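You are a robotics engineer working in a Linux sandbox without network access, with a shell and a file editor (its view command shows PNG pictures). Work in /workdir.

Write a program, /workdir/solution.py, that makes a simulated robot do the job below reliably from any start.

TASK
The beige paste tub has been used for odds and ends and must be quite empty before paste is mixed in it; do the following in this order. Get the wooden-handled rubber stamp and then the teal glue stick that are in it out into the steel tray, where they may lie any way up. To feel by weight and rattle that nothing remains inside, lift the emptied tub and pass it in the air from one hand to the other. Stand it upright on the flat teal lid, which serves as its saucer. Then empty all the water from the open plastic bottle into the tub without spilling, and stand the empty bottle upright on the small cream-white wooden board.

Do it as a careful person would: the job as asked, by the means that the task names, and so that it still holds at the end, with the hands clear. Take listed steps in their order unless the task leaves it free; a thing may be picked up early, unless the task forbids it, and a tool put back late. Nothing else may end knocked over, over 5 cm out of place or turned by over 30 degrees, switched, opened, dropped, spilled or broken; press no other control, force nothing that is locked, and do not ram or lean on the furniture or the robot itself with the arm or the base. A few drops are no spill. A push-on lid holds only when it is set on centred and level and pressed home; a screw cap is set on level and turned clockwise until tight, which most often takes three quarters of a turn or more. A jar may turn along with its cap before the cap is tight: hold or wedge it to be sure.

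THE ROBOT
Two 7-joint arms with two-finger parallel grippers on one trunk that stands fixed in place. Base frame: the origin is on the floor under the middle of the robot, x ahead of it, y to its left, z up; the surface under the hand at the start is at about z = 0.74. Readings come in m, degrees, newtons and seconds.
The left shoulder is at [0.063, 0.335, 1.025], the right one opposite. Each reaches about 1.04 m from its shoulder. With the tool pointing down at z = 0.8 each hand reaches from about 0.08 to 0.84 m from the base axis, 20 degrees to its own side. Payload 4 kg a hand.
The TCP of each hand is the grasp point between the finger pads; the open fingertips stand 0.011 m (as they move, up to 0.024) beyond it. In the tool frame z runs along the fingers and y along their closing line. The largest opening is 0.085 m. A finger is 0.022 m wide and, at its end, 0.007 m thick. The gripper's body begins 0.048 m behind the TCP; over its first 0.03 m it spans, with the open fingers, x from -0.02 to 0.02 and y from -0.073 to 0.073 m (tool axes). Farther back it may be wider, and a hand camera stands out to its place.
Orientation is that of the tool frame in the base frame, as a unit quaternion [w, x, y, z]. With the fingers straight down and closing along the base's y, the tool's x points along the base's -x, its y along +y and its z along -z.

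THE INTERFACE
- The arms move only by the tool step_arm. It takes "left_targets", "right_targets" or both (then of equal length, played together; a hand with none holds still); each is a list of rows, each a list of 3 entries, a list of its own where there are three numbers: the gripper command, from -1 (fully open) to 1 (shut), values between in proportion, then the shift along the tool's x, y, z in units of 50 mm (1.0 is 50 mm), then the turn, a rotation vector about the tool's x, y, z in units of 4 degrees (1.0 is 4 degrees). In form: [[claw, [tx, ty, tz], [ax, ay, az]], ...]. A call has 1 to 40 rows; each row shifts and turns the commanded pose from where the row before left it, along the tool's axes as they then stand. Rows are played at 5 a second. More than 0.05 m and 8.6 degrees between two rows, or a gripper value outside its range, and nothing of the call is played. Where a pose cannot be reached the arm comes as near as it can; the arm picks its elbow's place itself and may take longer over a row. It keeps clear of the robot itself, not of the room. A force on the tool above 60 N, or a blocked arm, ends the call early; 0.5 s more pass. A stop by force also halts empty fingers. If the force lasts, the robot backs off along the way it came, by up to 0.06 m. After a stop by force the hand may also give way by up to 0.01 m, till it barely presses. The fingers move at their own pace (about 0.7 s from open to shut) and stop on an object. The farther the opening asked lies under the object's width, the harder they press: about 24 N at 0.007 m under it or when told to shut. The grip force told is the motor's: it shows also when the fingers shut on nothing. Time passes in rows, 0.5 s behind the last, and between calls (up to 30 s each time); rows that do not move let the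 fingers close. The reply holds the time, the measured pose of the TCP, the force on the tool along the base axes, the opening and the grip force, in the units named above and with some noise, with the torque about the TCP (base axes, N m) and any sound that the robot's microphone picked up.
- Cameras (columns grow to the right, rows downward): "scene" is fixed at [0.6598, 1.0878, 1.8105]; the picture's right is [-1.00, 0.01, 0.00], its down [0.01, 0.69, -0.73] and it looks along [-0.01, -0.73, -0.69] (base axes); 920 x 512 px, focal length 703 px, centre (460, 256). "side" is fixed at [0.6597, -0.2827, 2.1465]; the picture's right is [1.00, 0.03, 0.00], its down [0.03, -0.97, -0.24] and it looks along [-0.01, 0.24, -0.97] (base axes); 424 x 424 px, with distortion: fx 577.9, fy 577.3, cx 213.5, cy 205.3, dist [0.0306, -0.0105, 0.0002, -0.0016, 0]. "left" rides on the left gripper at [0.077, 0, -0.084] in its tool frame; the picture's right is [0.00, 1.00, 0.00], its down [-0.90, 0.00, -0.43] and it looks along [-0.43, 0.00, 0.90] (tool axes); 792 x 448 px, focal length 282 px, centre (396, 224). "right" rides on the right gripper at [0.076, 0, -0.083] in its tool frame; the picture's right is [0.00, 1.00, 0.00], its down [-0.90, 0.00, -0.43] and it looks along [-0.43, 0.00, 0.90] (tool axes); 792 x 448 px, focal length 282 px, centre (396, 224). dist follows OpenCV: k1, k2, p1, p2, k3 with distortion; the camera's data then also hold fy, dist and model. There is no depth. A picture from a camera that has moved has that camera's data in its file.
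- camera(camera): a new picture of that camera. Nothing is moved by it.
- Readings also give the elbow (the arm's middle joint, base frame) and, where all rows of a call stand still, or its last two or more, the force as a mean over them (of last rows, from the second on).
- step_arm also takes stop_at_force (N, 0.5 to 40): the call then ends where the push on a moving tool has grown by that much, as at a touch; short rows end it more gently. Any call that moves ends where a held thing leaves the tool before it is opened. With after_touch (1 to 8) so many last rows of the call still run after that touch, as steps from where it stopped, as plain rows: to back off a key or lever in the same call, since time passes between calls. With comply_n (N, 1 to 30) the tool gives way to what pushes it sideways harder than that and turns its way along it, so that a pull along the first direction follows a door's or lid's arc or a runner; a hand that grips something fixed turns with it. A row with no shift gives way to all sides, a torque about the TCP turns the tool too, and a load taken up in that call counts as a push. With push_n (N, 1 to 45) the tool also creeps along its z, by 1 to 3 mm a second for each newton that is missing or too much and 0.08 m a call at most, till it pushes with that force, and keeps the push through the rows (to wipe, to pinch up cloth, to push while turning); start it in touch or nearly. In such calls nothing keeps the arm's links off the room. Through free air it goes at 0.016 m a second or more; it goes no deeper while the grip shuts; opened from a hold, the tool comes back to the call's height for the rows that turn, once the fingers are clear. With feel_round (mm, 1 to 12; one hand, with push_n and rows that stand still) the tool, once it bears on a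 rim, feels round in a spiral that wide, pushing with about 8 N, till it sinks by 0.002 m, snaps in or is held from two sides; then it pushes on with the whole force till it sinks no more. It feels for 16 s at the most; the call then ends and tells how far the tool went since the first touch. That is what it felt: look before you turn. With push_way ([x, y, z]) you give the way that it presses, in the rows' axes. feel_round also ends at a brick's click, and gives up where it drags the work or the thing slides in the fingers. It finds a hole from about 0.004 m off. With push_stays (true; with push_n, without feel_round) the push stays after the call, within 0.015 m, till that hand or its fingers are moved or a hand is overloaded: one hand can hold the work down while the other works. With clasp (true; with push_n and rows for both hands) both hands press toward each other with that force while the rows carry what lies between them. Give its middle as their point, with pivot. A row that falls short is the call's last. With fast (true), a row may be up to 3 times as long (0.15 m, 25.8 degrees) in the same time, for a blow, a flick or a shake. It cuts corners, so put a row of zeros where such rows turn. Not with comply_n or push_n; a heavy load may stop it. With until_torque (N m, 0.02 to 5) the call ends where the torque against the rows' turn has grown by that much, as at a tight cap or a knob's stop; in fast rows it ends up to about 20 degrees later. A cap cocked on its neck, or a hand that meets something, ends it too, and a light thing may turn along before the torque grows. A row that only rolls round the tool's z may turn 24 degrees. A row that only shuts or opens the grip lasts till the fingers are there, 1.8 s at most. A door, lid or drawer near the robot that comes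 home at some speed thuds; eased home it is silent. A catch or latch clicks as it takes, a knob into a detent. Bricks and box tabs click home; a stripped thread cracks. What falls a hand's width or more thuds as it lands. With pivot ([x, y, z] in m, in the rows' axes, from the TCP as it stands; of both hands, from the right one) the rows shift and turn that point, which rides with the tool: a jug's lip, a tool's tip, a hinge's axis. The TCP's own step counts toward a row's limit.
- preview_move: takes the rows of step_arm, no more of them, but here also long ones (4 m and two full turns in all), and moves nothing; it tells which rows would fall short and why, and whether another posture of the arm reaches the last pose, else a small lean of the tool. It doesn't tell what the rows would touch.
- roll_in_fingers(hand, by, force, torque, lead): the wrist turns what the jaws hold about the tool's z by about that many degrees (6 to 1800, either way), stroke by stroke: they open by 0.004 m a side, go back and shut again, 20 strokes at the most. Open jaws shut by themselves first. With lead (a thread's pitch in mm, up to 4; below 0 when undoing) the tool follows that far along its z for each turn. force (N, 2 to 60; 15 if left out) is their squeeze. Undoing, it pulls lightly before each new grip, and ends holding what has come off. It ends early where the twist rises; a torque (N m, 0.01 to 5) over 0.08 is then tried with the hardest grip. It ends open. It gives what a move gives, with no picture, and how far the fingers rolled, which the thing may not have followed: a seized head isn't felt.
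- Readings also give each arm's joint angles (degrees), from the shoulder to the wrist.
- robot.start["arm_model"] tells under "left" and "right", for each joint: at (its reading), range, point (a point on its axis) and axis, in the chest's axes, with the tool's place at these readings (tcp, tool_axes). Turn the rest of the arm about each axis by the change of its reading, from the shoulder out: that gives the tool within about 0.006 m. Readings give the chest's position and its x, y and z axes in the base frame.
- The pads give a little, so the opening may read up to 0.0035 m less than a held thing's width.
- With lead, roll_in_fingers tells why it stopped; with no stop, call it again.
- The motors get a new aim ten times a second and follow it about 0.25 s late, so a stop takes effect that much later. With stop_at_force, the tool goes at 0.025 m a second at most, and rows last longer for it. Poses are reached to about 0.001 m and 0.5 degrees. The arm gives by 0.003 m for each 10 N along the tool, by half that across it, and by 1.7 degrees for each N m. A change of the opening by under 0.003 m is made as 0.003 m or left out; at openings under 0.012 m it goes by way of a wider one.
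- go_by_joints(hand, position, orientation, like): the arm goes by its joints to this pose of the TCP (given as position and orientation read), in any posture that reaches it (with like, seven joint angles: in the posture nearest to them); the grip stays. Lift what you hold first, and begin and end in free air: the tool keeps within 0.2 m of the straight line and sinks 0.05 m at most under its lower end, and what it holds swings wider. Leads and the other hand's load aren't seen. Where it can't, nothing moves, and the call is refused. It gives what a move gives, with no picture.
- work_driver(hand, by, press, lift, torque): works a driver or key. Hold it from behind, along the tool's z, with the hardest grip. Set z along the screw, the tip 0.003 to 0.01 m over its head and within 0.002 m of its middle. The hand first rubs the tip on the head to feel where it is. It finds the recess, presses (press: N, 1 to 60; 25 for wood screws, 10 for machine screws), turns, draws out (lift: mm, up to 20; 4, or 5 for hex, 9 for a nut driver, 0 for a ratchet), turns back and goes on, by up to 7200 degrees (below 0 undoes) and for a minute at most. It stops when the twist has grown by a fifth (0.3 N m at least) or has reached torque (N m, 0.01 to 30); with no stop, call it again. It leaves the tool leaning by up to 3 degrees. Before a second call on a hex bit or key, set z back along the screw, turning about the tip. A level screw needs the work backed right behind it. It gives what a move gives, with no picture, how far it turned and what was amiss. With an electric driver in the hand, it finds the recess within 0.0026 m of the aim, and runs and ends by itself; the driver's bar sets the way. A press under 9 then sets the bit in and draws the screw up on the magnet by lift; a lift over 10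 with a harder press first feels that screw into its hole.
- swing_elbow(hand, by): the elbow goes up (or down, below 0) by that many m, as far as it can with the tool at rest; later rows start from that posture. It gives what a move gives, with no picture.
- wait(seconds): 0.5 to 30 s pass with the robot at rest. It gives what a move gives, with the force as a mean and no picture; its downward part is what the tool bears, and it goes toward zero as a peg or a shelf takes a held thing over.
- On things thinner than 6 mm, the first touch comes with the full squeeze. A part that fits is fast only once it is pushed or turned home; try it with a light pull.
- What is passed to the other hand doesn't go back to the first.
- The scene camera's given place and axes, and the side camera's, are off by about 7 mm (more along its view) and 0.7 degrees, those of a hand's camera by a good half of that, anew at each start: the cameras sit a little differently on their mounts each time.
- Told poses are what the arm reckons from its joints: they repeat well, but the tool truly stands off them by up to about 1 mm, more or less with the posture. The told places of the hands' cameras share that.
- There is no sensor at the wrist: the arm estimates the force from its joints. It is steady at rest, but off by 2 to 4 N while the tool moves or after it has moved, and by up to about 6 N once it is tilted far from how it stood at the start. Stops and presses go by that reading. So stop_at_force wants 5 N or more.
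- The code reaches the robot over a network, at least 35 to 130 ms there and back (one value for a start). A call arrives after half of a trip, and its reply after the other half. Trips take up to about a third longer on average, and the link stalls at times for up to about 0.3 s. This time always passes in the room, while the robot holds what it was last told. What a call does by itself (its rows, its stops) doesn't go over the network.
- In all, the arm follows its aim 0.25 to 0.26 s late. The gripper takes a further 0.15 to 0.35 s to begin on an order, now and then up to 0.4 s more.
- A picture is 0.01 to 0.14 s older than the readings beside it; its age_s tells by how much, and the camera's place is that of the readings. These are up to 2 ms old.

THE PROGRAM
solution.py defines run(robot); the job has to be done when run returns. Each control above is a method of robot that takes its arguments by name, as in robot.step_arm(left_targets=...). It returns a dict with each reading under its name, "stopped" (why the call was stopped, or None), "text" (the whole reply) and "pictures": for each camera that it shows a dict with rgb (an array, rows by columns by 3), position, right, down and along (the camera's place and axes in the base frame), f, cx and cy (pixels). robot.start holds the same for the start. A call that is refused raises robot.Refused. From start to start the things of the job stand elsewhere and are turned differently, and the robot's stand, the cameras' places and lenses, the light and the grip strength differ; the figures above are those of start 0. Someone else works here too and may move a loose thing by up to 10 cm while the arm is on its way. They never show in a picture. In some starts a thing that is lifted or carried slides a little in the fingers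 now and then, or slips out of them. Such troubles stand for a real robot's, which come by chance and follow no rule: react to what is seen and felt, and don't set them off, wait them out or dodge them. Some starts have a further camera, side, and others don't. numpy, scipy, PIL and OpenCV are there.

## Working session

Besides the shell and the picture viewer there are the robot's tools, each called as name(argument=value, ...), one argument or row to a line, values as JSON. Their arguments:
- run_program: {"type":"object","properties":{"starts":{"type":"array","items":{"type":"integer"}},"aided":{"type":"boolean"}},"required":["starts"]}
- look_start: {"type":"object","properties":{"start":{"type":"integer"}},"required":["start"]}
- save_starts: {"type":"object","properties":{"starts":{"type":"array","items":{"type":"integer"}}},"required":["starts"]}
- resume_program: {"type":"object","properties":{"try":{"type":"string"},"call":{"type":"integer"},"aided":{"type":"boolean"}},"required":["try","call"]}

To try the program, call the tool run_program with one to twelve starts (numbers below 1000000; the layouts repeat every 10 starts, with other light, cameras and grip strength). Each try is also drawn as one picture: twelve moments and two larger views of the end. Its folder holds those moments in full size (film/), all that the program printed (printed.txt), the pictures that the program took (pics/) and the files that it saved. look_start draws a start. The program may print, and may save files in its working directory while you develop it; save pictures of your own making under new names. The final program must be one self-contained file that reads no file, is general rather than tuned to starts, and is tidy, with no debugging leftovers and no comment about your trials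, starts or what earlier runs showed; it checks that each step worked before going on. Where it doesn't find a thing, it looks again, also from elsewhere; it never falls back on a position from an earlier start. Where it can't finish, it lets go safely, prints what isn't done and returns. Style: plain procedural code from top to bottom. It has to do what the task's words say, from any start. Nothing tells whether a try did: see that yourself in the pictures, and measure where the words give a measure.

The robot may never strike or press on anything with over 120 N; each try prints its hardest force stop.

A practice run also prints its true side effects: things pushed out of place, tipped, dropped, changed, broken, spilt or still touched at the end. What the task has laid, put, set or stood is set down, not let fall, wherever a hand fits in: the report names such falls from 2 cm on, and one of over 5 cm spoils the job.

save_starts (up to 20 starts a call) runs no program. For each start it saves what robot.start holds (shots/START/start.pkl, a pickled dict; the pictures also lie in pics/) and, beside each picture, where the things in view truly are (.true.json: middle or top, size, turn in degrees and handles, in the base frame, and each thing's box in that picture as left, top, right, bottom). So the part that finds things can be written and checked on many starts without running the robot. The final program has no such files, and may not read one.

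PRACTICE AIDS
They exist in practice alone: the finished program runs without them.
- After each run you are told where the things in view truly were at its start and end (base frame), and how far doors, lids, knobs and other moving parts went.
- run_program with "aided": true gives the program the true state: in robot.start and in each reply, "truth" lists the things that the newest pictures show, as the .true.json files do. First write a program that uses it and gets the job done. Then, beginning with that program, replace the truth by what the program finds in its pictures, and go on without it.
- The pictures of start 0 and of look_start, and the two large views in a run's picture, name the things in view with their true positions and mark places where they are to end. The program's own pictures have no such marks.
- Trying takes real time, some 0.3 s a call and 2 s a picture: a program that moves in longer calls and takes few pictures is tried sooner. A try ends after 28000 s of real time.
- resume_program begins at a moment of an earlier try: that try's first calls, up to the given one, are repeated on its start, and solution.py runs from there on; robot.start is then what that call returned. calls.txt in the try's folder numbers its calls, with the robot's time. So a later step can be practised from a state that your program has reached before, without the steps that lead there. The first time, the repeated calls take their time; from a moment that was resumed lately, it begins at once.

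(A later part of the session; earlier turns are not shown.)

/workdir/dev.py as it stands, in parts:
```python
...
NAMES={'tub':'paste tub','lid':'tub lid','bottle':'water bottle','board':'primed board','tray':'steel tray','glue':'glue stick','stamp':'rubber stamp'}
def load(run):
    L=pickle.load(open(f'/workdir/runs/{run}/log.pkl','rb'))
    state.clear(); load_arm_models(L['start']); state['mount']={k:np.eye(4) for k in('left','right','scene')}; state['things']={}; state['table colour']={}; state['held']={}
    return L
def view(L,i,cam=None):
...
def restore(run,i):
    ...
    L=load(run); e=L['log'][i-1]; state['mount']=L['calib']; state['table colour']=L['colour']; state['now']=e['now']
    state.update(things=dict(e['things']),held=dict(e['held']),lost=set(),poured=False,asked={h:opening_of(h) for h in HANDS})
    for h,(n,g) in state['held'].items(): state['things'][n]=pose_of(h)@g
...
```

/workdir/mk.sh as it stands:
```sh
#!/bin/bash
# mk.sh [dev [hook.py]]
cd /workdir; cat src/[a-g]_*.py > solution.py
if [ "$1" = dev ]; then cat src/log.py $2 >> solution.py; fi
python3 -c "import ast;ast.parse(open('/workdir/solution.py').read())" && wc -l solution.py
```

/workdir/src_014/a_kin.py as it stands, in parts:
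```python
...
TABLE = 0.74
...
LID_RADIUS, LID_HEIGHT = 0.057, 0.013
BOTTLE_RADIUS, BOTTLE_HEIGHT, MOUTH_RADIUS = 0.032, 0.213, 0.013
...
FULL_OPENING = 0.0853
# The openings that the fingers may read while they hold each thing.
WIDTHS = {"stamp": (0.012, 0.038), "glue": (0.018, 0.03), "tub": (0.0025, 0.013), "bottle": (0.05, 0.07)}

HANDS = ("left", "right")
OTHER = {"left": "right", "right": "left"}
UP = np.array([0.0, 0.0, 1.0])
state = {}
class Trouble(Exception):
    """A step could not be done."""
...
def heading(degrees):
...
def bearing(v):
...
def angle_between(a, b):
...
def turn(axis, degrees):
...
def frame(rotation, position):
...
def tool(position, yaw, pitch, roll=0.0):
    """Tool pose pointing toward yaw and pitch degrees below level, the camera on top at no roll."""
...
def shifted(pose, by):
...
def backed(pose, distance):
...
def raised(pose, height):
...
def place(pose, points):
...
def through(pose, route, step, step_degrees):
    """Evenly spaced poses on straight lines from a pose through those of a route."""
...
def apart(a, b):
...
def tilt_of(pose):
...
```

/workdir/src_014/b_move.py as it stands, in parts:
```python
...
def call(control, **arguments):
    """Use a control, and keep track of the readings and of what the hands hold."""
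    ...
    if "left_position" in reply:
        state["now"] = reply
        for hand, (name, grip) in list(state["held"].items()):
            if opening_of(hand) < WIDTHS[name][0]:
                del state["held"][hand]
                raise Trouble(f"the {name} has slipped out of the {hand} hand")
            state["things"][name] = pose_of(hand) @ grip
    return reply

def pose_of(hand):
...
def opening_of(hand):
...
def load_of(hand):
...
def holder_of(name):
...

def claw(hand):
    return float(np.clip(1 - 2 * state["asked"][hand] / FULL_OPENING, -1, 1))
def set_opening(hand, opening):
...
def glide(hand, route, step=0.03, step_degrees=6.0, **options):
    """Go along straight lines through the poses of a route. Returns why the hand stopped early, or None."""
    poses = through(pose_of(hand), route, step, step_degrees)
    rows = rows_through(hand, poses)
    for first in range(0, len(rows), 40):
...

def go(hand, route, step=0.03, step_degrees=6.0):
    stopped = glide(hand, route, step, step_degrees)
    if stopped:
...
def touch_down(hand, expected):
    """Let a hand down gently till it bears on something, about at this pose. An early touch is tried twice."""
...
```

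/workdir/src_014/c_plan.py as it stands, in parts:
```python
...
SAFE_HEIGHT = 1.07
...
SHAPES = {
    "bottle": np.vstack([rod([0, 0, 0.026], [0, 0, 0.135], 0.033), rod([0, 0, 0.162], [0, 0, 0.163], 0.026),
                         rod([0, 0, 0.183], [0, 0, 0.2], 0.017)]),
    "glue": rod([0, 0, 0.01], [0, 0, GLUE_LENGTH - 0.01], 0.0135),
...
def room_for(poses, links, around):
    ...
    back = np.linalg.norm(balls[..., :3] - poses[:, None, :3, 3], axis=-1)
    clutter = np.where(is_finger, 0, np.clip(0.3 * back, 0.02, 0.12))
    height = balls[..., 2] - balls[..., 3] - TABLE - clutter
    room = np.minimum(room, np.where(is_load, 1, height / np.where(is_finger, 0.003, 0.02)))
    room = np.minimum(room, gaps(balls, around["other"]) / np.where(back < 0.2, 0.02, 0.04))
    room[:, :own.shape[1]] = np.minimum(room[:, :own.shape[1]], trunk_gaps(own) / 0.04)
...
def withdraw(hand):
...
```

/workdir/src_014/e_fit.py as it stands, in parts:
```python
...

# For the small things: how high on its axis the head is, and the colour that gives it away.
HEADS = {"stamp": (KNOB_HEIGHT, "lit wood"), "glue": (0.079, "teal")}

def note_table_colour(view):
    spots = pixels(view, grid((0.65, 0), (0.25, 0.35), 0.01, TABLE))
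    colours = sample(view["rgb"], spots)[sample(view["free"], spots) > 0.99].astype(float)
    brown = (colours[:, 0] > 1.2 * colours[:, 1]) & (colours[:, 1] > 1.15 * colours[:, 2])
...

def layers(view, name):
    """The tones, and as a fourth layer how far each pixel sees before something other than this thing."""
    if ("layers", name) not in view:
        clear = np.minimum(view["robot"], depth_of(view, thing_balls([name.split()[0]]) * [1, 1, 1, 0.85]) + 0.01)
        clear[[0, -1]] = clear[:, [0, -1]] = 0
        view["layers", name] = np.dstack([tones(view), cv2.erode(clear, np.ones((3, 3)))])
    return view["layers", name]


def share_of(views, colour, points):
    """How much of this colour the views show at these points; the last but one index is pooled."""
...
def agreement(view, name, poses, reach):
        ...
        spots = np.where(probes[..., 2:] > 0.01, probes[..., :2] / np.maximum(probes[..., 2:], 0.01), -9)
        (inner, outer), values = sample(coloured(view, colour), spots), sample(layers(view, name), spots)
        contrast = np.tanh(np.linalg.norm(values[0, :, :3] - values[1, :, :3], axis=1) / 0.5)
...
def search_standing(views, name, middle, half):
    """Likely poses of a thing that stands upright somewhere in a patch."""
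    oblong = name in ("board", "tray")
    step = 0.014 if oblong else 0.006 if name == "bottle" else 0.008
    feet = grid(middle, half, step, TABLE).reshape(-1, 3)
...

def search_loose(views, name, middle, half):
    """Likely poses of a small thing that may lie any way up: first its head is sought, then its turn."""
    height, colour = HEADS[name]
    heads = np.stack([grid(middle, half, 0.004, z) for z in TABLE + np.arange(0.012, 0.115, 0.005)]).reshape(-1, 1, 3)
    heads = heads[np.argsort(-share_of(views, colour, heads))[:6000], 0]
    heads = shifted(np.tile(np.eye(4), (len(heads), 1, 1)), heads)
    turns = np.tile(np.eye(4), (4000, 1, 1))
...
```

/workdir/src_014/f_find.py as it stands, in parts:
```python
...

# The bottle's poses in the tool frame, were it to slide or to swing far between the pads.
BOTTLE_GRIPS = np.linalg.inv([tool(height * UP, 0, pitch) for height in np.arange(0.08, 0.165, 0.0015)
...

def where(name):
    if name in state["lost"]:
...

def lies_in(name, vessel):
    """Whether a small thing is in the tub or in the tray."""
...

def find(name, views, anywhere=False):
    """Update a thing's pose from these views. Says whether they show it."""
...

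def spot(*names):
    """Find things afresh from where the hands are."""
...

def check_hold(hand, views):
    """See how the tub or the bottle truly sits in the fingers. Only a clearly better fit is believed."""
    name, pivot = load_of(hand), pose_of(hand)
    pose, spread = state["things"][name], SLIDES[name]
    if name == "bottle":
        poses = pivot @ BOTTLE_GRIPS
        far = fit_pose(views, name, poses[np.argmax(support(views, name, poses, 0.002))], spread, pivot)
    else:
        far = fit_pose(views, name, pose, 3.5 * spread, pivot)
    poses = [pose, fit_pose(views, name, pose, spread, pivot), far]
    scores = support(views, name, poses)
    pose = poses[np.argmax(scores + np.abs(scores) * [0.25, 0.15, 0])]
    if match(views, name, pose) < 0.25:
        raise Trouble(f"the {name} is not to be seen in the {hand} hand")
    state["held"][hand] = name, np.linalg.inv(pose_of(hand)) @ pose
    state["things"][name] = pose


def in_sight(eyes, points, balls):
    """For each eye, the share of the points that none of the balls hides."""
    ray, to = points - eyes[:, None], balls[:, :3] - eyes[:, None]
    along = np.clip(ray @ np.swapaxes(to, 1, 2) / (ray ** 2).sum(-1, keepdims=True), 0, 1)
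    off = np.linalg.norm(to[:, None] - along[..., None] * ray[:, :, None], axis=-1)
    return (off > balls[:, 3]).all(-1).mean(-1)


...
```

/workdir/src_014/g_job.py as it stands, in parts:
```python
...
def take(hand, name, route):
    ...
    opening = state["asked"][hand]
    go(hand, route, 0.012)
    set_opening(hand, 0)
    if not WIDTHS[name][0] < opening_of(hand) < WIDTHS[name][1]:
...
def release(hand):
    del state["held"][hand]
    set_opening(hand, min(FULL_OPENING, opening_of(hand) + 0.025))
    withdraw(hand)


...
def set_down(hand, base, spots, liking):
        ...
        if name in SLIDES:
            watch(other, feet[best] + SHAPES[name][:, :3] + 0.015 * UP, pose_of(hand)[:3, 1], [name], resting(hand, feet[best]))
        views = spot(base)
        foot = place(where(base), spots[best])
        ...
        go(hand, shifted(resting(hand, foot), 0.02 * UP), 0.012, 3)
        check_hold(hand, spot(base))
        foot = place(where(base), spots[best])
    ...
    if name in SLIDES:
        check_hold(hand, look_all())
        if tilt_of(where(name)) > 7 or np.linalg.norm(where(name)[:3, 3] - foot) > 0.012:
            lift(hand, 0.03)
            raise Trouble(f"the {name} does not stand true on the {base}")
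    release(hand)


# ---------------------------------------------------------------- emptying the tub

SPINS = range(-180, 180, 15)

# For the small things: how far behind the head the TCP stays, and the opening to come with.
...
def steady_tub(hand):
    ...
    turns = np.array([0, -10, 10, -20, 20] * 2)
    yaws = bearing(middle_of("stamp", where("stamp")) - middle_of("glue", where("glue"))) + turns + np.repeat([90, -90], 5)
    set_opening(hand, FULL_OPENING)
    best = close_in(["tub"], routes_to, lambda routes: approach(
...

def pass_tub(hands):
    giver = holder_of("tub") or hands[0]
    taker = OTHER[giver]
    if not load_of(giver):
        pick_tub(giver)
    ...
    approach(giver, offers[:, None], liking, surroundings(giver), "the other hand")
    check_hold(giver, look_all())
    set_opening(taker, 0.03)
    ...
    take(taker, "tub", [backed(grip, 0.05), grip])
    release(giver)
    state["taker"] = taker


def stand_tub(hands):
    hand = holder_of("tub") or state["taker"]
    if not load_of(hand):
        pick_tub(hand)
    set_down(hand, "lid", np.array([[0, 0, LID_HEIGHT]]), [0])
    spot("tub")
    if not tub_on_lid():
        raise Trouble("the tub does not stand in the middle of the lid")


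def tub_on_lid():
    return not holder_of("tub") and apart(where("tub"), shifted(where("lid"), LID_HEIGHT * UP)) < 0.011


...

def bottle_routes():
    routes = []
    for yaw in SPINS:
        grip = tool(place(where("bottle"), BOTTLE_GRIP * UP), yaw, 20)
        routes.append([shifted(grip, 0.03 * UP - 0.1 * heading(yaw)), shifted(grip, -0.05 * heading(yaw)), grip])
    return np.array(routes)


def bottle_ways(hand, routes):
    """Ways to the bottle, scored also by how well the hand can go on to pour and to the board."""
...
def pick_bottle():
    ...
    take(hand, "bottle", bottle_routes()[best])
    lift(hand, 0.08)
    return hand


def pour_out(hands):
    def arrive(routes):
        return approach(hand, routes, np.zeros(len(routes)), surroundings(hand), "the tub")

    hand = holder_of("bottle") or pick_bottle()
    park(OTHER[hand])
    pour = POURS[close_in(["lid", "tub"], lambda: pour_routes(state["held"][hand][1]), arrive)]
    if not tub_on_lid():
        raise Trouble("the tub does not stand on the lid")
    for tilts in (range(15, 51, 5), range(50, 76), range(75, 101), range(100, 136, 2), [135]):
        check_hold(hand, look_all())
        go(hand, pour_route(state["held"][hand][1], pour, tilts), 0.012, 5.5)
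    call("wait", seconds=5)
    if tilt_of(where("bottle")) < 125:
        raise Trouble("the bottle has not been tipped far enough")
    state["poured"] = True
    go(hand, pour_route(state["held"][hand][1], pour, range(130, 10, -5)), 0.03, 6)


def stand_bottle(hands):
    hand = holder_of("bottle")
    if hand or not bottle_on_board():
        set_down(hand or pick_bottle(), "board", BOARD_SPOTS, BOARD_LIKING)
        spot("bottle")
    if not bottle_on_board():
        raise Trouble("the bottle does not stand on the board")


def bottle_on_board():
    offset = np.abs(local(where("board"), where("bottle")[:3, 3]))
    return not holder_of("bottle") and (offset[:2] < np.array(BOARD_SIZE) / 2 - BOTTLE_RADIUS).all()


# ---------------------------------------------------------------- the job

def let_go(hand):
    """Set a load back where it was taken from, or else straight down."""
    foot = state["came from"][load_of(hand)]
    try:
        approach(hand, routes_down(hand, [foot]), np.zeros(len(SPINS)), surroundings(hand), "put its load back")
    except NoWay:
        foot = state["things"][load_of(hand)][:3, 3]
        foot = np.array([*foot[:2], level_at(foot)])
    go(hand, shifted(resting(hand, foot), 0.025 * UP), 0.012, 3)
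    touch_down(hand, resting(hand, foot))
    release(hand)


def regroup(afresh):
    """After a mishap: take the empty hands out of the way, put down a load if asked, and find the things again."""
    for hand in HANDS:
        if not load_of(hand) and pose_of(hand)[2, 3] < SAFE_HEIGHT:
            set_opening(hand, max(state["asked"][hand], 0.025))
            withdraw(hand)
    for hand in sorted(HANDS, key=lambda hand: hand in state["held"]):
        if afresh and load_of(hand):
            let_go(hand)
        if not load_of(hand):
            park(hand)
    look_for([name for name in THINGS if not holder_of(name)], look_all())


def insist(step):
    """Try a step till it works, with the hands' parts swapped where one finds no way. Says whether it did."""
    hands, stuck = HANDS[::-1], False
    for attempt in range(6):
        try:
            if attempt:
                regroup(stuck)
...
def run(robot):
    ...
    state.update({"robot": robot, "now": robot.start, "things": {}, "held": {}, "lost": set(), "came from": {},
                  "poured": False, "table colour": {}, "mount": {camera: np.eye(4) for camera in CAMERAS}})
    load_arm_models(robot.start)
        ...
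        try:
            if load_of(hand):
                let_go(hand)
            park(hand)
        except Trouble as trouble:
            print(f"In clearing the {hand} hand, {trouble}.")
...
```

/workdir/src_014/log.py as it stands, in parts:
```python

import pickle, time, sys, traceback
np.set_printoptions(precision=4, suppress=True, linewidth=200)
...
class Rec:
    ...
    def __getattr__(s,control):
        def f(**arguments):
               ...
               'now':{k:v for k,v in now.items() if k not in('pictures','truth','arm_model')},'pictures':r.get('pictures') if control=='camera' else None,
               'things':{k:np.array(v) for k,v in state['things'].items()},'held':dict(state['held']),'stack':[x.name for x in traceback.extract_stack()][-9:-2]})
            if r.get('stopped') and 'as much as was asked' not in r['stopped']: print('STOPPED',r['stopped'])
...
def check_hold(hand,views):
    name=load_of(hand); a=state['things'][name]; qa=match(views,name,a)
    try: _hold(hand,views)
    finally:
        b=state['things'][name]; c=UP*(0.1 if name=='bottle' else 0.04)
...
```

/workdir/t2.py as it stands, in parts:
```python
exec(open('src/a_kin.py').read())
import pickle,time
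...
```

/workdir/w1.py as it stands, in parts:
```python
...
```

```bash
cd /workdir && cat > ed.py <<'E'
import sys
def sub(f,a,b):
    p='/workdir/src/'+f; s=open(p).read()
    assert s.count(a)==1,(f,s.count(a),a[:70])
    open(p,'w').write(s.replace(a,b))
def cut(f,a,b,new):
    """replace from marker a up to (not including) marker b"""
    p='/workdir/src/'+f; s=open(p).read()
    assert s.count(a)==1,(f,s.count(a),a[:70])
    i=s.index(a); j=s.index(b,i+1) if b else len(s)
    open(p,'w').write(s[:i]+new+s[j:])
E
cat > e1.py <<'E'
from ed import *
sub('a_kin.py','''"bottle": (0.05, 0.07)}
''','''"bottle": (0.018, 0.07)}
''')
sub('b_move.py','''        state["now"] = reply
        for hand, (name, grip) in list(state["held"].items()):
            if opening_of(hand) < WIDTHS[name][0]:
                del state["held"][hand]
                raise Trouble(f"the {name} has slipped out of the {hand} hand")
            state["things"][name] = pose_of(hand) @ grip
''','''        before, state["now"] = state["now"], reply
        for hand, (name, grip) in list(state["held"].items()):
            state["things"][name] = pose_of(hand) @ grip
            if opening_of(hand) < WIDTHS[name][0]:
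                del state["held"][hand]
                state["things"][name][2, 3] = TABLE
                raise Trouble(f"the {name} has slipped out of the {hand} hand")
            if opening_of(hand) < before[hand + "_gripper_width"] - 0.008:
                raise Trouble(f"the {name} has slipped in the {hand} hand")
''')
sub('b_move.py','''def claw(hand):''','''def by_the_neck(hand):
    return load_of(hand) == "bottle" and opening_of(hand) < 1.6 * BOTTLE_RADIUS


def claw(hand):''')
sub('b_move.py','''    poses = through(pose_of(hand), route, step, step_degrees)
    rows =''','''    if load_of(hand):
        call("wait", seconds=0.5)  # A fresh reading shows whether the load is still there.
    poses = through(pose_of(hand), route, step, step_degrees)
    rows =''')
sub('b_move.py','''def go(hand, route, step=0.03, step_degrees=6.0):
    stopped = glide(hand, route, step, step_degrees)''','''def go(hand, route, step=0.03, step_degrees=6.0, **options):
    stopped = glide(hand, route, step, step_degrees, **options)''')
sub('c_plan.py','''    clutter = np.where(is_finger, 0, np.clip(0.3 * back, 0.02, 0.12))
    height = balls[..., 2] - balls[..., 3] - TABLE - clutter
    room = np.minimum(room, np.where(is_load, 1, height / np.where(is_finger, 0.003, 0.02)))
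''','''    clutter = np.where(is_finger, 0, np.where(is_load, -0.015, np.clip(0.3 * back, 0.02, 0.12)))
    height = balls[..., 2] - balls[..., 3] - TABLE - clutter
    room = np.minimum(room, height / np.where(is_finger | is_load, 0.003, 0.02))
''')
cut('e_fit.py','def layers(view, name):','def share_of','''def layers(view, name):
    """The tones, and as a fourth layer how far each pixel sees before something other than this thing."""
    if view.get("layers for") != name:
        clear = np.minimum(view["robot"], depth_of(view, thing_balls([name]) * [1, 1, 1, 0.85]) + 0.01)
        clear[[0, -1]] = clear[:, [0, -1]] = 0
        view["layers for"], view["layers"] = name, np.dstack([tones(view), cv2.erode(clear, np.ones((3, 3)))])
    return view["layers"]


''')
sub('e_fit.py','''(inner, outer), values = sample(coloured(view, colour), spots), sample(layers(view, name), spots)''',
 '''(inner, outer), values = sample(coloured(view, colour), spots), sample(layers(view, name.split()[0]), spots)''')
sub('e_fit.py','''    heads = np.stack([grid(middle, half, 0.004, z) for z in TABLE + np.arange(0.012, 0.115, 0.005)]).reshape(-1, 1, 3)
    heads = heads[np.argsort(-share_of(views, colour, heads))[:6000], 0]
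''','''    levels = [grid(middle, half, 0.004, z).reshape(-1, 3) for z in TABLE + np.arange(0.012, 0.115, 0.005)]
    share = np.concatenate([share_of(views, colour, level[:, None]) for level in levels])
    heads = np.concatenate(levels)[np.argsort(-share)[:6000]]
''')
sub('e_fit.py','''def search_loose(''','''def search_lying(views, name, middle, half):
    """Likely poses of the tub or the bottle, were it to lie on its side somewhere in a patch."""
    slope, radius, along = LYING[name]
    centres = grid(middle, half, 0.01, TABLE + radius).reshape(-1, 3)
    centres = centres[share_of(views, OUTLINES[name][0][0], centres[:, None] + 0.015 * SPHERE) > 0.25]
    turns = np.array([frame(turn(UP, yaw) @ turn([0, 1, 0], slope), 0) for yaw in range(0, 360, 10)])
    poses = np.concatenate([shifted(backed(turns, along), centre) for centre in [*centres, [*middle, TABLE + radius]]])
    return [fit_pose(views, name, pose, [0.008, 0.008, 0.004, 0, 0, 6], frame(np.eye(3), place(pose, along * UP)))
            for pose in peaks(poses, support(views, name, poses, 0.006), 0.03)]


def search_loose(''')
sub('e_fit.py','''

def note_table_colour(''','''
# For the tub and the bottle on their sides: the axis's tilt, and the radius at and the height of the coloured part.
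LYING = {"tub": (84.3, 0.0495, 0.0375), "bottle": (90, BOTTLE_RADIUS, 0.086)}


def note_table_colour(''')
cut('f_find.py','# The bottle\'s poses in the tool frame','def where(','''# The bottle's poses in the tool frame, were it to slide or to swing far between the pads, or be caught by the neck.
BODY_GRIPS = np.linalg.inv([tool(height * UP, 0, pitch) for height in np.arange(0.08, 0.165, 0.0015)
                            for pitch in np.arange(-25, 60, 1.5)])
NECK_GRIPS = np.linalg.inv([backed(tool(height * UP, 0, pitch, roll), back) for height in np.arange(0.16, 0.212, 0.005)
                            for pitch in range(-25, 70, 3) for roll in range(-16, 17, 4)
                            for back in np.arange(-0.035, 0.02, 0.007)])


''')
cut('f_find.py','def find(name, views','def spot(','''def best_pose(views, name, poses):
    """The likeliest of some poses; a small thing stands upright unless the views speak clearly against it."""
    if name not in HEADS:
        return poses[np.argmax(support(views, name, poses) + 0.02 * (np.arange(len(poses)) == 0))]
    wedged = not any(lies_in(small, "tray") for small in HEADS)
    upright = [stood_up(views, name, pose, wedged) for pose in poses if tilt_of(pose) < 45]
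    scores = support(views, name, poses + upright) * ([0.6] * len(poses) + [1] * len(upright))
    return (poses + upright)[np.argmax(scores)]


def refit(views, name, known):
    """The best pose of a thing close to where it was last known."""
    if name in HEADS:
        return fit_pose(views, name, known, [0.003, 0.003, 0.003, 5, 5, 5])
    if name in LYING and tilt_of(known) > 45:
        middle = frame(np.eye(3), place(known, LYING[name][2] * UP))
        return fit_pose(views, name, known, [0.004, 0.004, 0.002, 0, 0, 3], middle)
    if name in LYING:
        known = frame(np.eye(3), [*known[:2, 3], level_at(known[:3, 3])])
    return fit_pose(views, name, known, [0.004, 0.004, 0, 0, 0, 2 * (name in OBLONG)])


def find(name, views, anywhere=False):
    """Update a thing's pose from these views. Says whether they show it."""
    things = state["things"]
    known = things.get(name, things.get("tub") if name in HEADS else None)
    patch = ((0.65, 0), (0.45, 0.6)) if anywhere or known is None else (known[:2, 3], (0.16, 0.16))
    poses = [] if known is None else [refit(views, name, known)]
    pose = poses and best_pose(views, name, poses)
    if not poses or match(views, name, pose) < 0.6:
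        poses += (search_loose if name in HEADS else search_standing)(views, name, *patch)
        pose = best_pose(views, name, poses)
    if name in LYING and name in state["came from"] and match(views, name, pose) < 0.45:
        pose = best_pose(views, name, [pose] + search_lying(views, name, *patch))
    if match(views, name, pose) < (0.3 if known is not None and apart(pose, known) < 0.015 else 0.38):
        return False
    if name in OBLONG and known is not None and pose[:3, 0] @ known[:3, 0] < 0:
        pose = pose @ frame(turn(UP, 180), 0)
    if name in ("tub", "tray") and known is not None:
        for inside in [small for small in HEADS if lies_in(small, name)]:
            things[inside] = pose @ np.linalg.inv(known) @ things[inside]
    things[name] = pose
    state["lost"].discard(name)
    return True


''')
sub('e_fit.py','''    oblong = name in ("board", "tray")
''','''    oblong = name in OBLONG
''')
sub('e_fit.py','''# For the small things: how high''','''OBLONG = ("board", "tray")

# For the small things: how high''')
cut('f_find.py','def check_hold(','def in_sight(','''def check_hold(hand, views):
    """See how the tub or the bottle sits in the fingers, and believe a clearly better fit. Says whether it shows."""
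    name, pivot = load_of(hand), pose_of(hand)
    pose, spread = state["things"][name], SLIDES[name] * (2 if by_the_neck(hand) else 1)
    if name == "bottle":
        poses = pivot @ (NECK_GRIPS if by_the_neck(hand) else BODY_GRIPS)
        far = fit_pose(views, name, poses[np.argmax(support(views, name, poses, spread[0]))], spread, pivot)
    else:
        far = fit_pose(views, name, pose, 3.5 * spread, pivot)
    poses = [pose, fit_pose(views, name, pose, spread, pivot), far]
    scores = support(views, name, poses)
    pose = poses[np.argmax(scores + np.abs(scores) * [0.25, 0.15, 0])]
    if match(views, name, pose) < 0.25:
        return False
    state["held"][hand] = name, np.linalg.inv(pivot) @ pose
    state["things"][name] = pose
    return True


def confirm_hold(hand, views):
    if not check_hold(hand, views):
        raise Trouble(f"the {load_of(hand)} is not to be seen in the {hand} hand")


''')
# job
s=open('src/g_job.py').read()
s=s.replace('check_hold(hand, views)','confirm_hold(hand, views)').replace('check_hold(hand, spot(base))','confirm_hold(hand, spot(base))').replace('check_hold(giver, look_all())','confirm_hold(giver, look_all())')
s=s.replace('''        check_hold(hand, look_all())
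        if tilt_of(where(name)) > 7''','''        confirm_hold(hand, look_all())
        if tilt_of(where(name)) > 7''')
open('src/g_job.py','w').write(s)
sub('g_job.py','''    go(hand, route, 0.012)
    set_opening(hand, 0)''','''    go(hand, route, 0.012, stop_at_force=15)
    set_opening(hand, 0)''')
sub('g_job.py','''    set_opening(hand, min(FULL_OPENING, opening_of(hand) + 0.025))
    withdraw(hand)
''','''    set_opening(hand, min(FULL_OPENING, opening_of(hand) + 0.025))
''')
sub('g_job.py','''on the {base}")
    release(hand)
''','''on the {base}")
    release(hand)
    withdraw(hand)
''')
sub('g_job.py','''            watch(other, feet[best] + SHAPES[name][:, :3] + 0.015 * UP, pose_of(hand)[:3, 1], [name], resting(hand, feet[best]))
''','''            points = feet[best] + SHAPES[name][:, :3] + 0.015 * UP
            watch(other, points, pose_of(hand)[:3, 1], [name], resting(hand, feet[best]))
''')
sub('g_job.py','''    yaws = bearing(middle_of("stamp", where("stamp")) - middle_of("glue", where("glue"))) + turns + np.repeat([90, -90], 5)
''','''    line = middle_of("stamp", where("stamp")) - middle_of("glue", where("glue"))
    yaws = bearing(line) + turns + np.repeat([90, -90], 5)
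''')
sub('g_job.py','''def pass_tub(hands):
''','''def pass_tub(hands):
    if state["taker"]:
        return
''')
sub('g_job.py','''    release(giver)
    state["taker"] = taker
''','''    release(giver)
    state["taker"] = taker
    withdraw(giver)
''')
cut('g_job.py','def stand_tub(','def tub_on_lid','''def stand_tub(hands):
    if not tub_on_lid():
        if not holder_of("tub"):
            pick_tub(state["taker"])
        set_down(state["taker"], "lid", np.array([[0, 0, LID_HEIGHT]]), [0])
        spot("tub")
    if not tub_on_lid():
        raise Trouble("the tub does not stand in the middle of the lid")


''')
sub('g_job.py','''    return not holder_of("tub") and apart(where("tub"), shifted(where("lid"), LID_HEIGHT * UP)) < 0.011
''','''    return stands("tub") and apart(where("tub"), shifted(where("lid"), LID_HEIGHT * UP)) < 0.011
''')
sub('f_find.py','''def lies_in(''','''def stands(name):
    return not holder_of(name) and tilt_of(where(name)) < 10


def lies_in(''')
cut('g_job.py','def bottle_routes(','def bottle_ways','''def bottle_routes():
    grips = np.array([tool(BOTTLE_GRIP * UP, yaw, 20) for yaw in SPINS])
    level = heading(np.array(SPINS))
    routes = np.stack([shifted(grips, 0.03 * UP - 0.1 * level), shifted(grips, -0.05 * level), grips], 1)
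    return where("bottle") @ routes


''')
sub('g_job.py','''    lift(hand, 0.08)
    return hand''','''    lift(hand, 0.08 if tilt_of(where("bottle")) < 45 else 0.15)
    return hand''')
cut('g_job.py','def pour_out(','def stand_bottle','''def pour_out(hands):
    def arrive(routes):
        return approach(hand, routes, np.zeros(len(routes)), surroundings(hand), "the tub")

    if state["poured"]:
        return
    hand = holder_of("bottle")
    if hand and (by_the_neck(hand) or not tub_on_lid()):
        let_go(hand)
        park(hand)
        spot("bottle")
    if not state["wet"]:
        stand_tub(hands)
    hand = holder_of("bottle") or pick_bottle()
    park(OTHER[hand])
    pour = POURS[close_in(["lid", "tub"], lambda: pour_routes(state["held"][hand][1]), arrive)]
    if not tub_on_lid():
        raise Trouble("the tub does not stand on the lid")
    confirm_hold(hand, look_all())
    state["wet"] = True
    try:
        for tilts in (range(15, 51, 5), range(50, 76), range(75, 101), range(100, 136, 2)):
            go(hand, pour_route(state["held"][hand][1], pour, tilts), 0.012, 5.5)
            check_hold(hand, look_all())
        go(hand, pour_route(state["held"][hand][1], pour, [135]), 0.012, 5.5)
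        call("wait", seconds=5)
        state["poured"] = tilt_of(where("bottle")) > 125
    finally:
        if load_of(hand):
            tilts = np.linspace(min(tilt_of(where("bottle")), 130), 15, 24)
            go(hand, pour_route(state["held"][hand][1], pour, tilts), 0.03, 6)
    if not state["poured"]:
        raise Trouble("the bottle has not been tipped far enough")


''')
sub('g_job.py','''    return not holder_of("bottle") and (offset''','''    return stands("bottle") and (offset''')
cut('g_job.py','def let_go(','def insist','''def regroup(afresh):
    """After a mishap: clear the empty hands, see how a load sits or put it down, and find the things again."""
    for hand in HANDS:
        if not load_of(hand) and pose_of(hand)[2, 3] < SAFE_HEIGHT:
            set_opening(hand, max(state["asked"][hand], 0.025))
            withdraw(hand)
    for hand in list(state["held"]):
        if load_of(hand) in SLIDES:
            go(hand, raised(pose_of(hand), TABLE + (0.25 if by_the_neck(hand) else 0.16)), 0.012)
            watch(OTHER[hand], pose_of(hand)[:3, 3] - 0.08 * UP + 0.04 * SPHERE, pose_of(hand)[:3, 1], [load_of(hand)])
            check_hold(hand, look_all())
    for hand in sorted(HANDS, key=lambda hand: hand in state["held"]):
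        if afresh and load_of(hand):
            let_go(hand)
        if not load_of(hand):
            park(hand)
    look_for([name for name in THINGS if not holder_of(name)], look_all())


''')
sub('g_job.py','''

# ---------------------------------------------------------------- emptying the tub
''','''

def let_go(hand):
    """Set a load back where it was taken from, or else straight down."""
    foot = state["came from"][load_of(hand)]
    try:
        approach(hand, routes_down(hand, [foot]), np.zeros(len(SPINS)), surroundings(hand), "put its load back")
    except NoWay:
        foot = state["things"][load_of(hand)][:3, 3]
    foot = np.array([*foot[:2], level_at(foot)])
    go(hand, shifted(resting(hand, foot), 0.025 * UP), 0.012, 3)
    touch_down(hand, resting(hand, foot))
    release(hand)
    withdraw(hand)


# ---------------------------------------------------------------- emptying the tub
''')
sub('g_job.py','range(6):\n        try','range(8):\n        try')
sub('g_job.py','''                  "poured": False, "table colour": {}, "mount"''','''                  "taker": None, "wet": False, "poured": False,
                  "table colour": {}, "mount"''')
sub('log.py','''    try: _hold(hand,views)
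''','''    try: return _hold(hand,views)
''')
sub('log.py''',"'held':dict(state['held']),","'held':dict(state['held']),'extra':{k:copy.deepcopy(state.get(k)) for k in ('asked','came from','taker','wet','poured','tray spots','lost')},")
sub('log.py','import pickle, time','import copy, pickle, time')
sub('dev.py','poured=False,',"poured=False,wet=False,taker=None,**{'came from':{}},")
E
python3 e1.py && cat > res.py <<'E'


def survey():
    L=pickle.load(open(f'/workdir/runs/{TRY}/log.pkl','rb')); e=L['log'][CALL-1]
    state.update({'mount':L['calib'],'table colour':L['colour'],'things':dict(e['things']),'held':dict(e['held'])})
    state['asked']={h:0.0 if load_of(h) else opening_of(h) for h in HANDS}
    state.update(e.get('extra',{})); state.update(EXTRA); del L
    for h,(n,g) in state['held'].items(): state['things'][n]=pose_of(h)@g
    if 'AFTER' in globals(): AFTER()
_load=load_arm_models
def load_arm_models(start): _load(pickle.load(open(f'/workdir/runs/{TRY}/log.pkl','rb'))['start'])
E
cat > h.py <<'E'
TRY,CALL='014_start102',141
EXTRA={'taker':'left','wet':True,'poured':True,'came from':{'bottle':np.array([0.677,-0.264,0.74]),'tub':np.array([0.68,-0.07,0.74])}}
E
cat res.py h.py > hh.py; ./mk.sh dev hh.py; python3 w1.py 014_start102 2>&1 | tail -3
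```

```text
1660 solution.py
                           ~~~~^^^^^
  File "all", line 1031, in find
KeyError: 'came from'Traceback (most recent call last):
  File "/workdir/e1.py", line 321, in <module>
    sub('dev.py','poured=False,',"poured=False,wet=False,taker=None,**{'came from':{}},")
    ~~~^^^^^^^^^^^^^^^^^^^^^^^^^^^^^^^^^^^^^^^^^^^^^^^^^^^^^^^^^^^^^^^^^^^^^^^^^^^^^^^^^^
  File "/workdir/ed.py", line 3, in sub
    p='/workdir/src/'+f; s=open(p).read()
                           ~~~~^^^
FileNotFoundError: [Errno 2] No such file or directory: '/workdir/src/dev.py'
cat: res.py: No such file or directory
```

```bash
cd /workdir && sed -i "s/poured=False,/poured=False,wet=False,taker=None,**{'came from':{}},/; s/state\['held'\]={}$/state['held']={}; state['came from']={}/" dev.py && cat > res.py <<'E'


def survey():
    L=pickle.load(open(f'/workdir/runs/{TRY}/log.pkl','rb')); e=L['log'][CALL-1]
    state.update({'mount':L['calib'],'table colour':L['colour'],'things':dict(e['things']),'held':dict(e['held'])})
    state['asked']={h:0.0 if load_of(h) else opening_of(h) for h in HANDS}
    state.update(e.get('extra',{})); state.update(EXTRA); del L
    for h,(n,g) in state['held'].items(): state['things'][n]=pose_of(h)@g
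    if 'AFTER' in globals(): AFTER()
_load=load_arm_models
def load_arm_models(start): _load(pickle.load(open(f'/workdir/runs/{TRY}/log.pkl','rb'))['start'])
E
cat res.py h.py > hh.py; ./mk.sh dev hh.py; python3 w1.py 014_start102 2>&1 | tail -3
```

```text
1671 solution.py
True bottle 416 MB 25.7 21.2
True glue 416 MB 33.1 28.1
True stamp 418 MB 35.5 30.4
```

resume_program(
  try="014_start102",
  call=141,
  aided=true,
)

```text
start 102: the program ran to its end; ended at 397 s after 20 calls; force stops 0; side effects: none; picture: runs/015_start102/film.png
truly, at the start (base frame, m): rubber stamp middle [0.694, -0.063, 0.791], turned -142.0 degrees; steel tray top [0.536, 0.218, 0.744], turned -166.0 degrees; glue stick middle [0.654, -0.095, 0.808], turned -139.0 degrees; paste tub middle [0.682, -0.071, 0.778], turned -140.0 degrees; tub lid middle [0.501, -0.102, 0.746], turned 33.0 degrees; water bottle middle [0.677, -0.263, 0.846], turned 96.0 degrees; primed board middle [0.952, 0.233, 0.744], turned -142.0 degrees; steel tray middle [0.536, 0.218, 0.753], turned -166.0 degrees; pot sharpener middle [0.603, 0.232, 0.76], turned -135.0 degrees; ruler middle [0.681, 0.28, 0.764], turned -112.0 degrees
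truly, at the end (base frame, m): rubber stamp middle [0.477, 0.199, 0.783], turned -99.0 degrees; steel tray top [0.536, 0.218, 0.744], turned -166.0 degrees; glue stick middle [0.529, 0.236, 0.792], turned -110.0 degrees; paste tub middle [0.5, -0.102, 0.791], turned -71.0 degrees; tub lid middle [0.501, -0.102, 0.746], turned 33.0 degrees; water bottle middle [0.874, 0.18, 0.854], turned 159.0 degrees; primed board middle [0.952, 0.233, 0.744], turned -142.0 degrees; sponge middle [0.481, -0.452, 0.756]; paper ball middle [0.453, -0.551, 0.755]; paper ball middle [0.579, -0.367, 0.757]
2 STOPPED stopped in row 22 (left hand): the held thing left the tool; the commanded pose is now the measured one
2 Trying again, as the bottle has slipped in the left hand.
14 STOPPED stopped in row 8 (left hand): the held thing left the tool; the commanded pose is now the measured one
14 Trying again, as the bottle has slipped out of the left hand.
```

```bash
cd /workdir && cut -c1-170 runs/015_start102/out.txt; cat > w3.py <<'E'
from dev import *
L=load(sys.argv[1]); hand=sys.argv[2]; a,b=map(int,sys.argv[3:5]); name=sys.argv[5] if len(sys.argv)>5 else 'bottle'
for i in range(a-1,min(b,len(L['log']))):
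    e=L['log'][i]; n=e['now']; state['now']=n; p=pose_of(hand)
    T=[(t['centre'],t.get('tilt')) for t in e['truth'] or [] if t['name']==NAMES[name] and 'centre' in t]
    print(i+1,e['control'],*e['args'].values(),round(n['t'],1),np.round(n[hand+'_position'],3),f"y{bearing(p[:3,2]):.0f} p{90-angle_between(p[:3,2],-UP):.0f}",n[hand+'_gripper_width'],n[hand+'_grasp_force'],n[hand+'_wrist_force'],*T)
E
python3 w3.py 015_start102 left 1 20
```

```text
[0 t355 c2] Done: find the things
[0 t355 c2] Done: get the stamp into the tray
[0 t355 c2] Done: get the glue stick into the tray
[0 t355 c2] Done: pass the tub from hand to hand
[0 t355 c2] Done: stand the tub on its lid
[0 t355 c2] Done: pour the water into the tub
[2 t359 c4] STOPPED stopped in row 22 (left hand): the held thing left the tool; the commanded pose is now the measured one
[2 t364 c4]   enter FAILED left the board 269
[2 t364 c4] Trying again, as the bottle has slipped in the left hand.
[5 t372 c6]   enter right a view n202 k68 s2.41 1 [0.74, -0.1, 0.94] y75 p10 dq1
[8 t372 c8]   hold bottle [0.763, 0.1, 0.777] 11d ERR [-1, -1, 0] true tilt 11 q0.03->0.72 by 101mm 9d
[9 t378 c8]   enter right its place of rest n43 k2 s0.98 1 [0.4, -0.45, 1.12] y59 p60 dq1
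[12 t378 c8]   find lid True [0.501, -0.103, 0.74] 0d ERR [0, -1, 0] true tilt 0 q0.77
[12 t378 c8]   find tray True [0.536, 0.216, 0.74] 0d q0.73
[12 t378 c9]   find board True [0.952, 0.232, 0.74] 0d ERR [0, -1, 0] true tilt 0 q0.95
[12 t378 c9]   find tub True [0.5, -0.102, 0.753] 0d ERR [0, 0, -1] true tilt 0 q0.88
[12 t378 c10]   find glue True [0.528, 0.237, 0.823] 0d ERR [-1, 1, 0] true tilt 0 q0.76
[12 t378 c13]   find stamp True [0.48, 0.199, 0.806] 0d ERR [3, 0, 1] true tilt 0 q0.50
[14 t387 c15] STOPPED stopped in row 8 (left hand): the held thing left the tool; the commanded pose is now the measured one
[14 t389 c15]   enter FAILED left the board 310
[14 t389 c15] Trying again, as the bottle has slipped out of the left hand.
[17 t396 c15]   enter left its place of rest n45 k5 s0.97 1 [0.4, 0.45, 1.12] y-30 p40 dq3
[20 t396 c15]   find lid True [0.501, -0.103, 0.74] 0d ERR [0, -1, 0] true tilt 0 q0.78
[20 t396 c17]   find tray True [0.536, 0.217, 0.74] 0d q0.56
[20 t396 c17]   find board True [0.953, 0.233, 0.74] 0d ERR [1, 0, 0] true tilt 0 q0.89
[20 t396 c17]   find tub True [0.5, -0.103, 0.753] 0d ERR [0, -1, -1] true tilt 0 q0.85
[20 t396 c17]   find bottle True [0.874, 0.181, 0.748] 0d ERR [0, 1, 1] true tilt 0 q0.55
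[20 t396 c18]   find glue True [0.529, 0.236, 0.823] 0d ERR [0, 0, 0] true tilt 0 q0.76
[20 t396 c21]   find stamp True [0.48, 0.2, 0.806] 0d ERR [3, 1, 1] true tilt 0 q0.49
[20 t396 c21] Done: stand the bottle on the board
1 wait 0.5 358.7 [ 0.476 -0.148  0.961] y-30 p20 0.0605 16.7 [0.6, -1.2, 1.0] ([0.477, -0.15, 0.95], 15)
2 step_arm 31 363.9 [0.802 0.114 0.952] y-16 p21 0.0269 19.4 [0.5, -0.6, 4.0] ([0.778, 0.093, 0.848], 18)
3 wait 0.5 365.0 [0.802 0.114 0.952] y-16 p21 0.0265 20.1 [0.7, -1.2, 3.4] ([0.778, 0.093, 0.848], 18)
4 step_arm 4 366.4 [0.802 0.114 0.99 ] y-16 p21 0.0239 19.5 [0.9, -0.4, 1.1] ([0.782, 0.109, 0.881], 11)
5 step_arm 15 371.6 [0.802 0.114 0.99 ] y-16 p20 0.0239 19.6 [1.0, 0.5, 1.9] ([0.783, 0.109, 0.881], 11)
6 camera left 371.6 [0.802 0.114 0.99 ] y-16 p20 0.0239 19.6 [1.0, 0.5, 1.9] ([0.783, 0.109, 0.881], 11)
7 camera right 371.6 [0.802 0.114 0.99 ] y-16 p20 0.0239 19.6 [1.0, 0.5, 1.9] ([0.783, 0.109, 0.881], 11)
8 camera scene 371.6 [0.802 0.114 0.99 ] y-16 p20 0.0239 19.6 [1.0, 0.5, 1.9] ([0.783, 0.109, 0.881], 11)
9 step_arm 15 378.1 [0.802 0.114 0.99 ] y-16 p21 0.0239 20.2 [-0.2, -2.2, 1.4] ([0.783, 0.108, 0.881], 11)
10 camera left 378.1 [0.802 0.114 0.99 ] y-16 p21 0.0239 20.2 [-0.2, -2.2, 1.4] ([0.783, 0.108, 0.881], 11)
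11 camera right 378.1 [0.802 0.114 0.99 ] y-16 p21 0.0239 20.2 [-0.2, -2.2, 1.4] ([0.783, 0.109, 0.881], 11)
12 camera scene 378.1 [0.802 0.114 0.99 ] y-16 p21 0.0239 20.2 [-0.2, -2.2, 1.4] ([0.783, 0.109, 0.881], 11)
13 wait 0.5 386.7 [0.802 0.114 0.99 ] y-16 p21 0.0239 20.2 [-0.5, -2.0, 1.6] ([0.783, 0.109, 0.881], 11)
14 step_arm 10 388.7 [0.915 0.203 1.03 ] y-3 p14 0.0 15.2 [0.4, -1.1, 2.5] ([0.874, 0.18, 0.855], 0)
15 step_arm 1 390.2 [0.915 0.203 1.03 ] y-3 p14 0.0248 0.0 [0.3, -1.6, 1.4] ([0.874, 0.18, 0.854], 0)
16 step_arm 7 392.2 [0.838 0.208 1.05 ] y-3 p14 0.0248 0.1 [1.9, -0.1, -1.3] ([0.874, 0.18, 0.854], 0)
17 step_arm 15 396.1 [0.399 0.449 1.121] y-30 p40 0.0248 0.1 [1.0, -1.0, 1.4] ([0.874, 0.18, 0.854], 0)
18 camera left 396.1 [0.399 0.449 1.121] y-30 p40 0.0248 0.1 [1.0, -1.0, 1.4] ([0.874, 0.18, 0.854], 0)
19 camera right 396.1 [0.399 0.449 1.121] y-30 p40 0.0248 0.1 [1.0, -1.0, 1.4] ([0.874, 0.18, 0.854], 0)
20 camera scene 396.1 [0.399 0.449 1.121] y-30 p40 0.0248 0.1 [1.0, -1.0, 1.4] ([0.874, 0.18, 0.854], 0)
```

View /workdir/runs/015_start102/film.png

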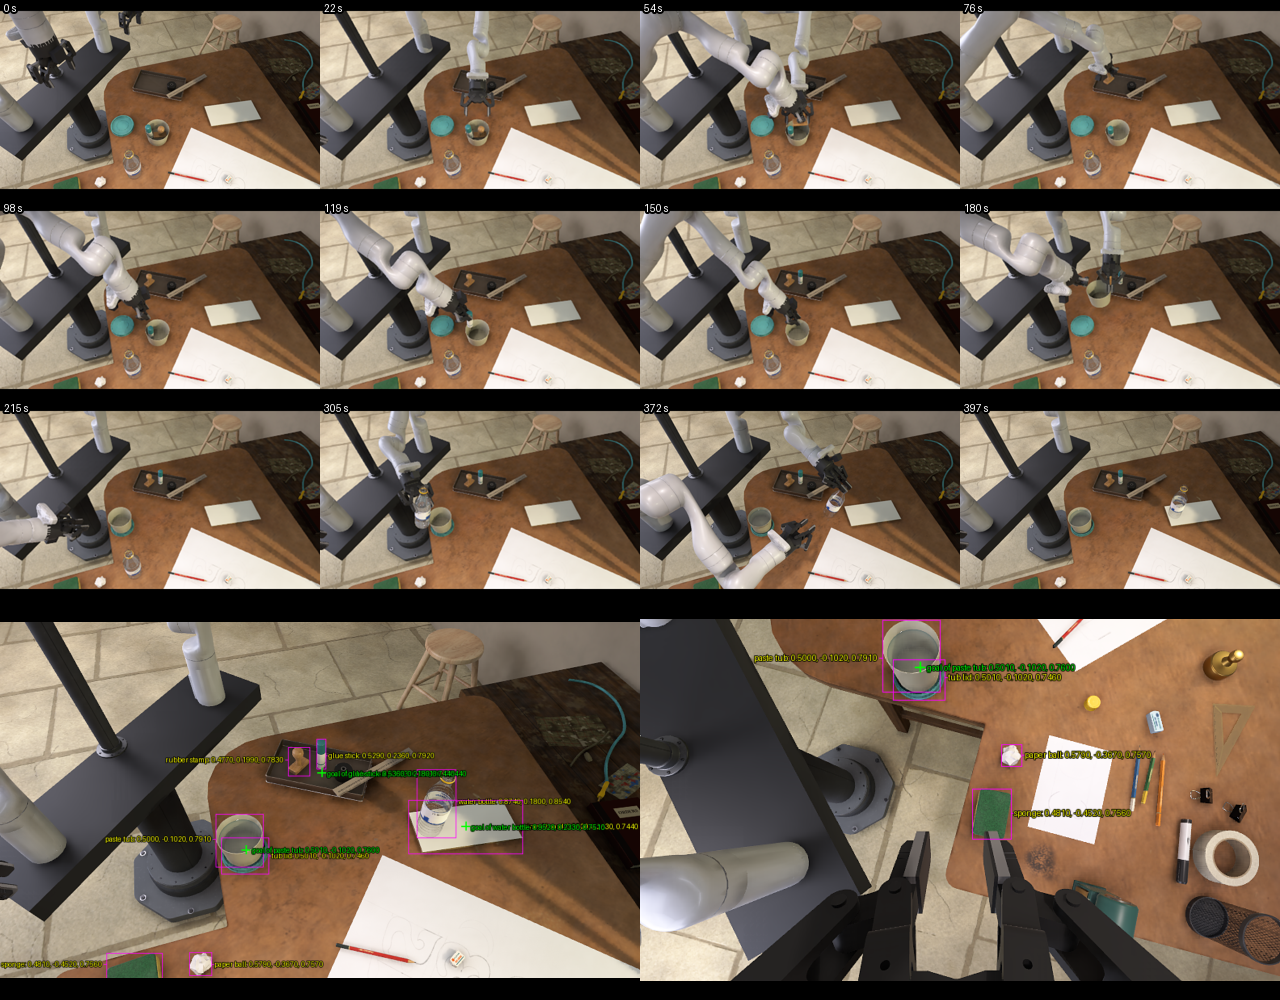

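```bash
cd /workdir && cat > hook.py <<'E'


import os,re
START=int(re.findall(r'start(\d+)',os.getcwd())[-1]) if 'start' in os.getcwd() else -1
PLAN=dict(PLANS).get(START,[])
def stack(): return [x.name for x in traceback.extract_stack()]
def HOOK(robot,control,arguments):
    if control!='step_arm' or not PLAN: return
    key=[k for k in arguments if k.endswith('targets')][0]; hand=key.split('_')[0]; rows=arguments[key]; S=stack()
    for item in PLAN:
        kind,name,inside,share=item
        if not all(s in S for s in inside.split()): continue
        if kind=='drop' and load_of(hand)==name and len(rows)>=5:
            k=max(1,int(len(rows)*share)); wide=float(np.clip(1-2*(opening_of(hand)+0.025)/FULL_OPENING,-1,1)); z=[0,0,0]
            arguments[key]=rows[:k]+[[wide,*r[1:]] for r in rows[k:k+2]]+[[wide,z,z]]*2+[[1.0,z,z]]*4
            note('HOOK',item); PLAN.remove(item); return
        if kind=='tip' and load_of(hand)==name and len(rows)>=5:
            k=max(1,int(len(rows)*share)); wide=float(np.clip(1-2*(opening_of(hand)+0.025)/FULL_OPENING,-1,1)); z=[0,0,0]
            spin=[0,0,1.8] if name=='bottle' else [1.8,0,0]
            arguments[key]=rows[:k]+[[1.0,z,spin]]*10+[[wide,z,z]]*4+[[1.0,z,z]]*4
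            note('HOOK',item); PLAN.remove(item); return
_close=close_in
def _shift(name,fn):
    for item in PLAN:
        if item[0]=='move' and item[1]==name and item[2] in stack():
            by=0.09*heading(np.float64(item[3]))
            for n in [name]+[s for s in HEADS if name in('tub','tray') and lies_in(s,name)]: state['things'][n]=shifted(state['things'][n],by)
            note('HOOK',item); PLAN.remove(item); return
def close_in(names,routes_to,arrive):
    _shift(names[-1],0); return _close(names,routes_to,arrive)
_set=set_down
def set_down(hand,base,spots,liking):
    _shift(base,0); return _set(hand,base,spots,liking)
E
cat > h.py <<'E'


PLANS={40:[('drop','stamp','lift',0.3),('drop','tub','pass_tub enter',0.5),('tip','bottle','stand_bottle enter',0.6)],
41:[('drop','stamp','set_down enter',0.5),('drop','glue','set_down enter',0.5),('drop','tub','stand_tub enter',0.5)],
42:[('drop','glue','lift',0.5),('tip','tub','pass_tub enter',0.6),('drop','bottle','stand_bottle enter',0.5)],
43:[('drop','stamp','lift',0.8),('drop','glue','set_down enter',0.9),('tip','tub','stand_tub enter',0.3),('drop','bottle','lift',0.5)],
44:[('move','tub','steady_tub',30),('move','tray','put_in_tray',100),('move','tub','pick_tub',200),('move','lid','stand_tub',60),('move','bottle','pick_bottle',0),('move','board','stand_bottle',250)],
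45:[('drop','stamp','set_down enter',0.9),('drop','glue','lift',0.9),('drop','tub','stand_tub enter',0.9),('tip','bottle','stand_bottle enter',0.8)],
}
E
cat h.py hook.py > hh.py; ./mk.sh dev hh.py
```

```text
1700 solution.py
```

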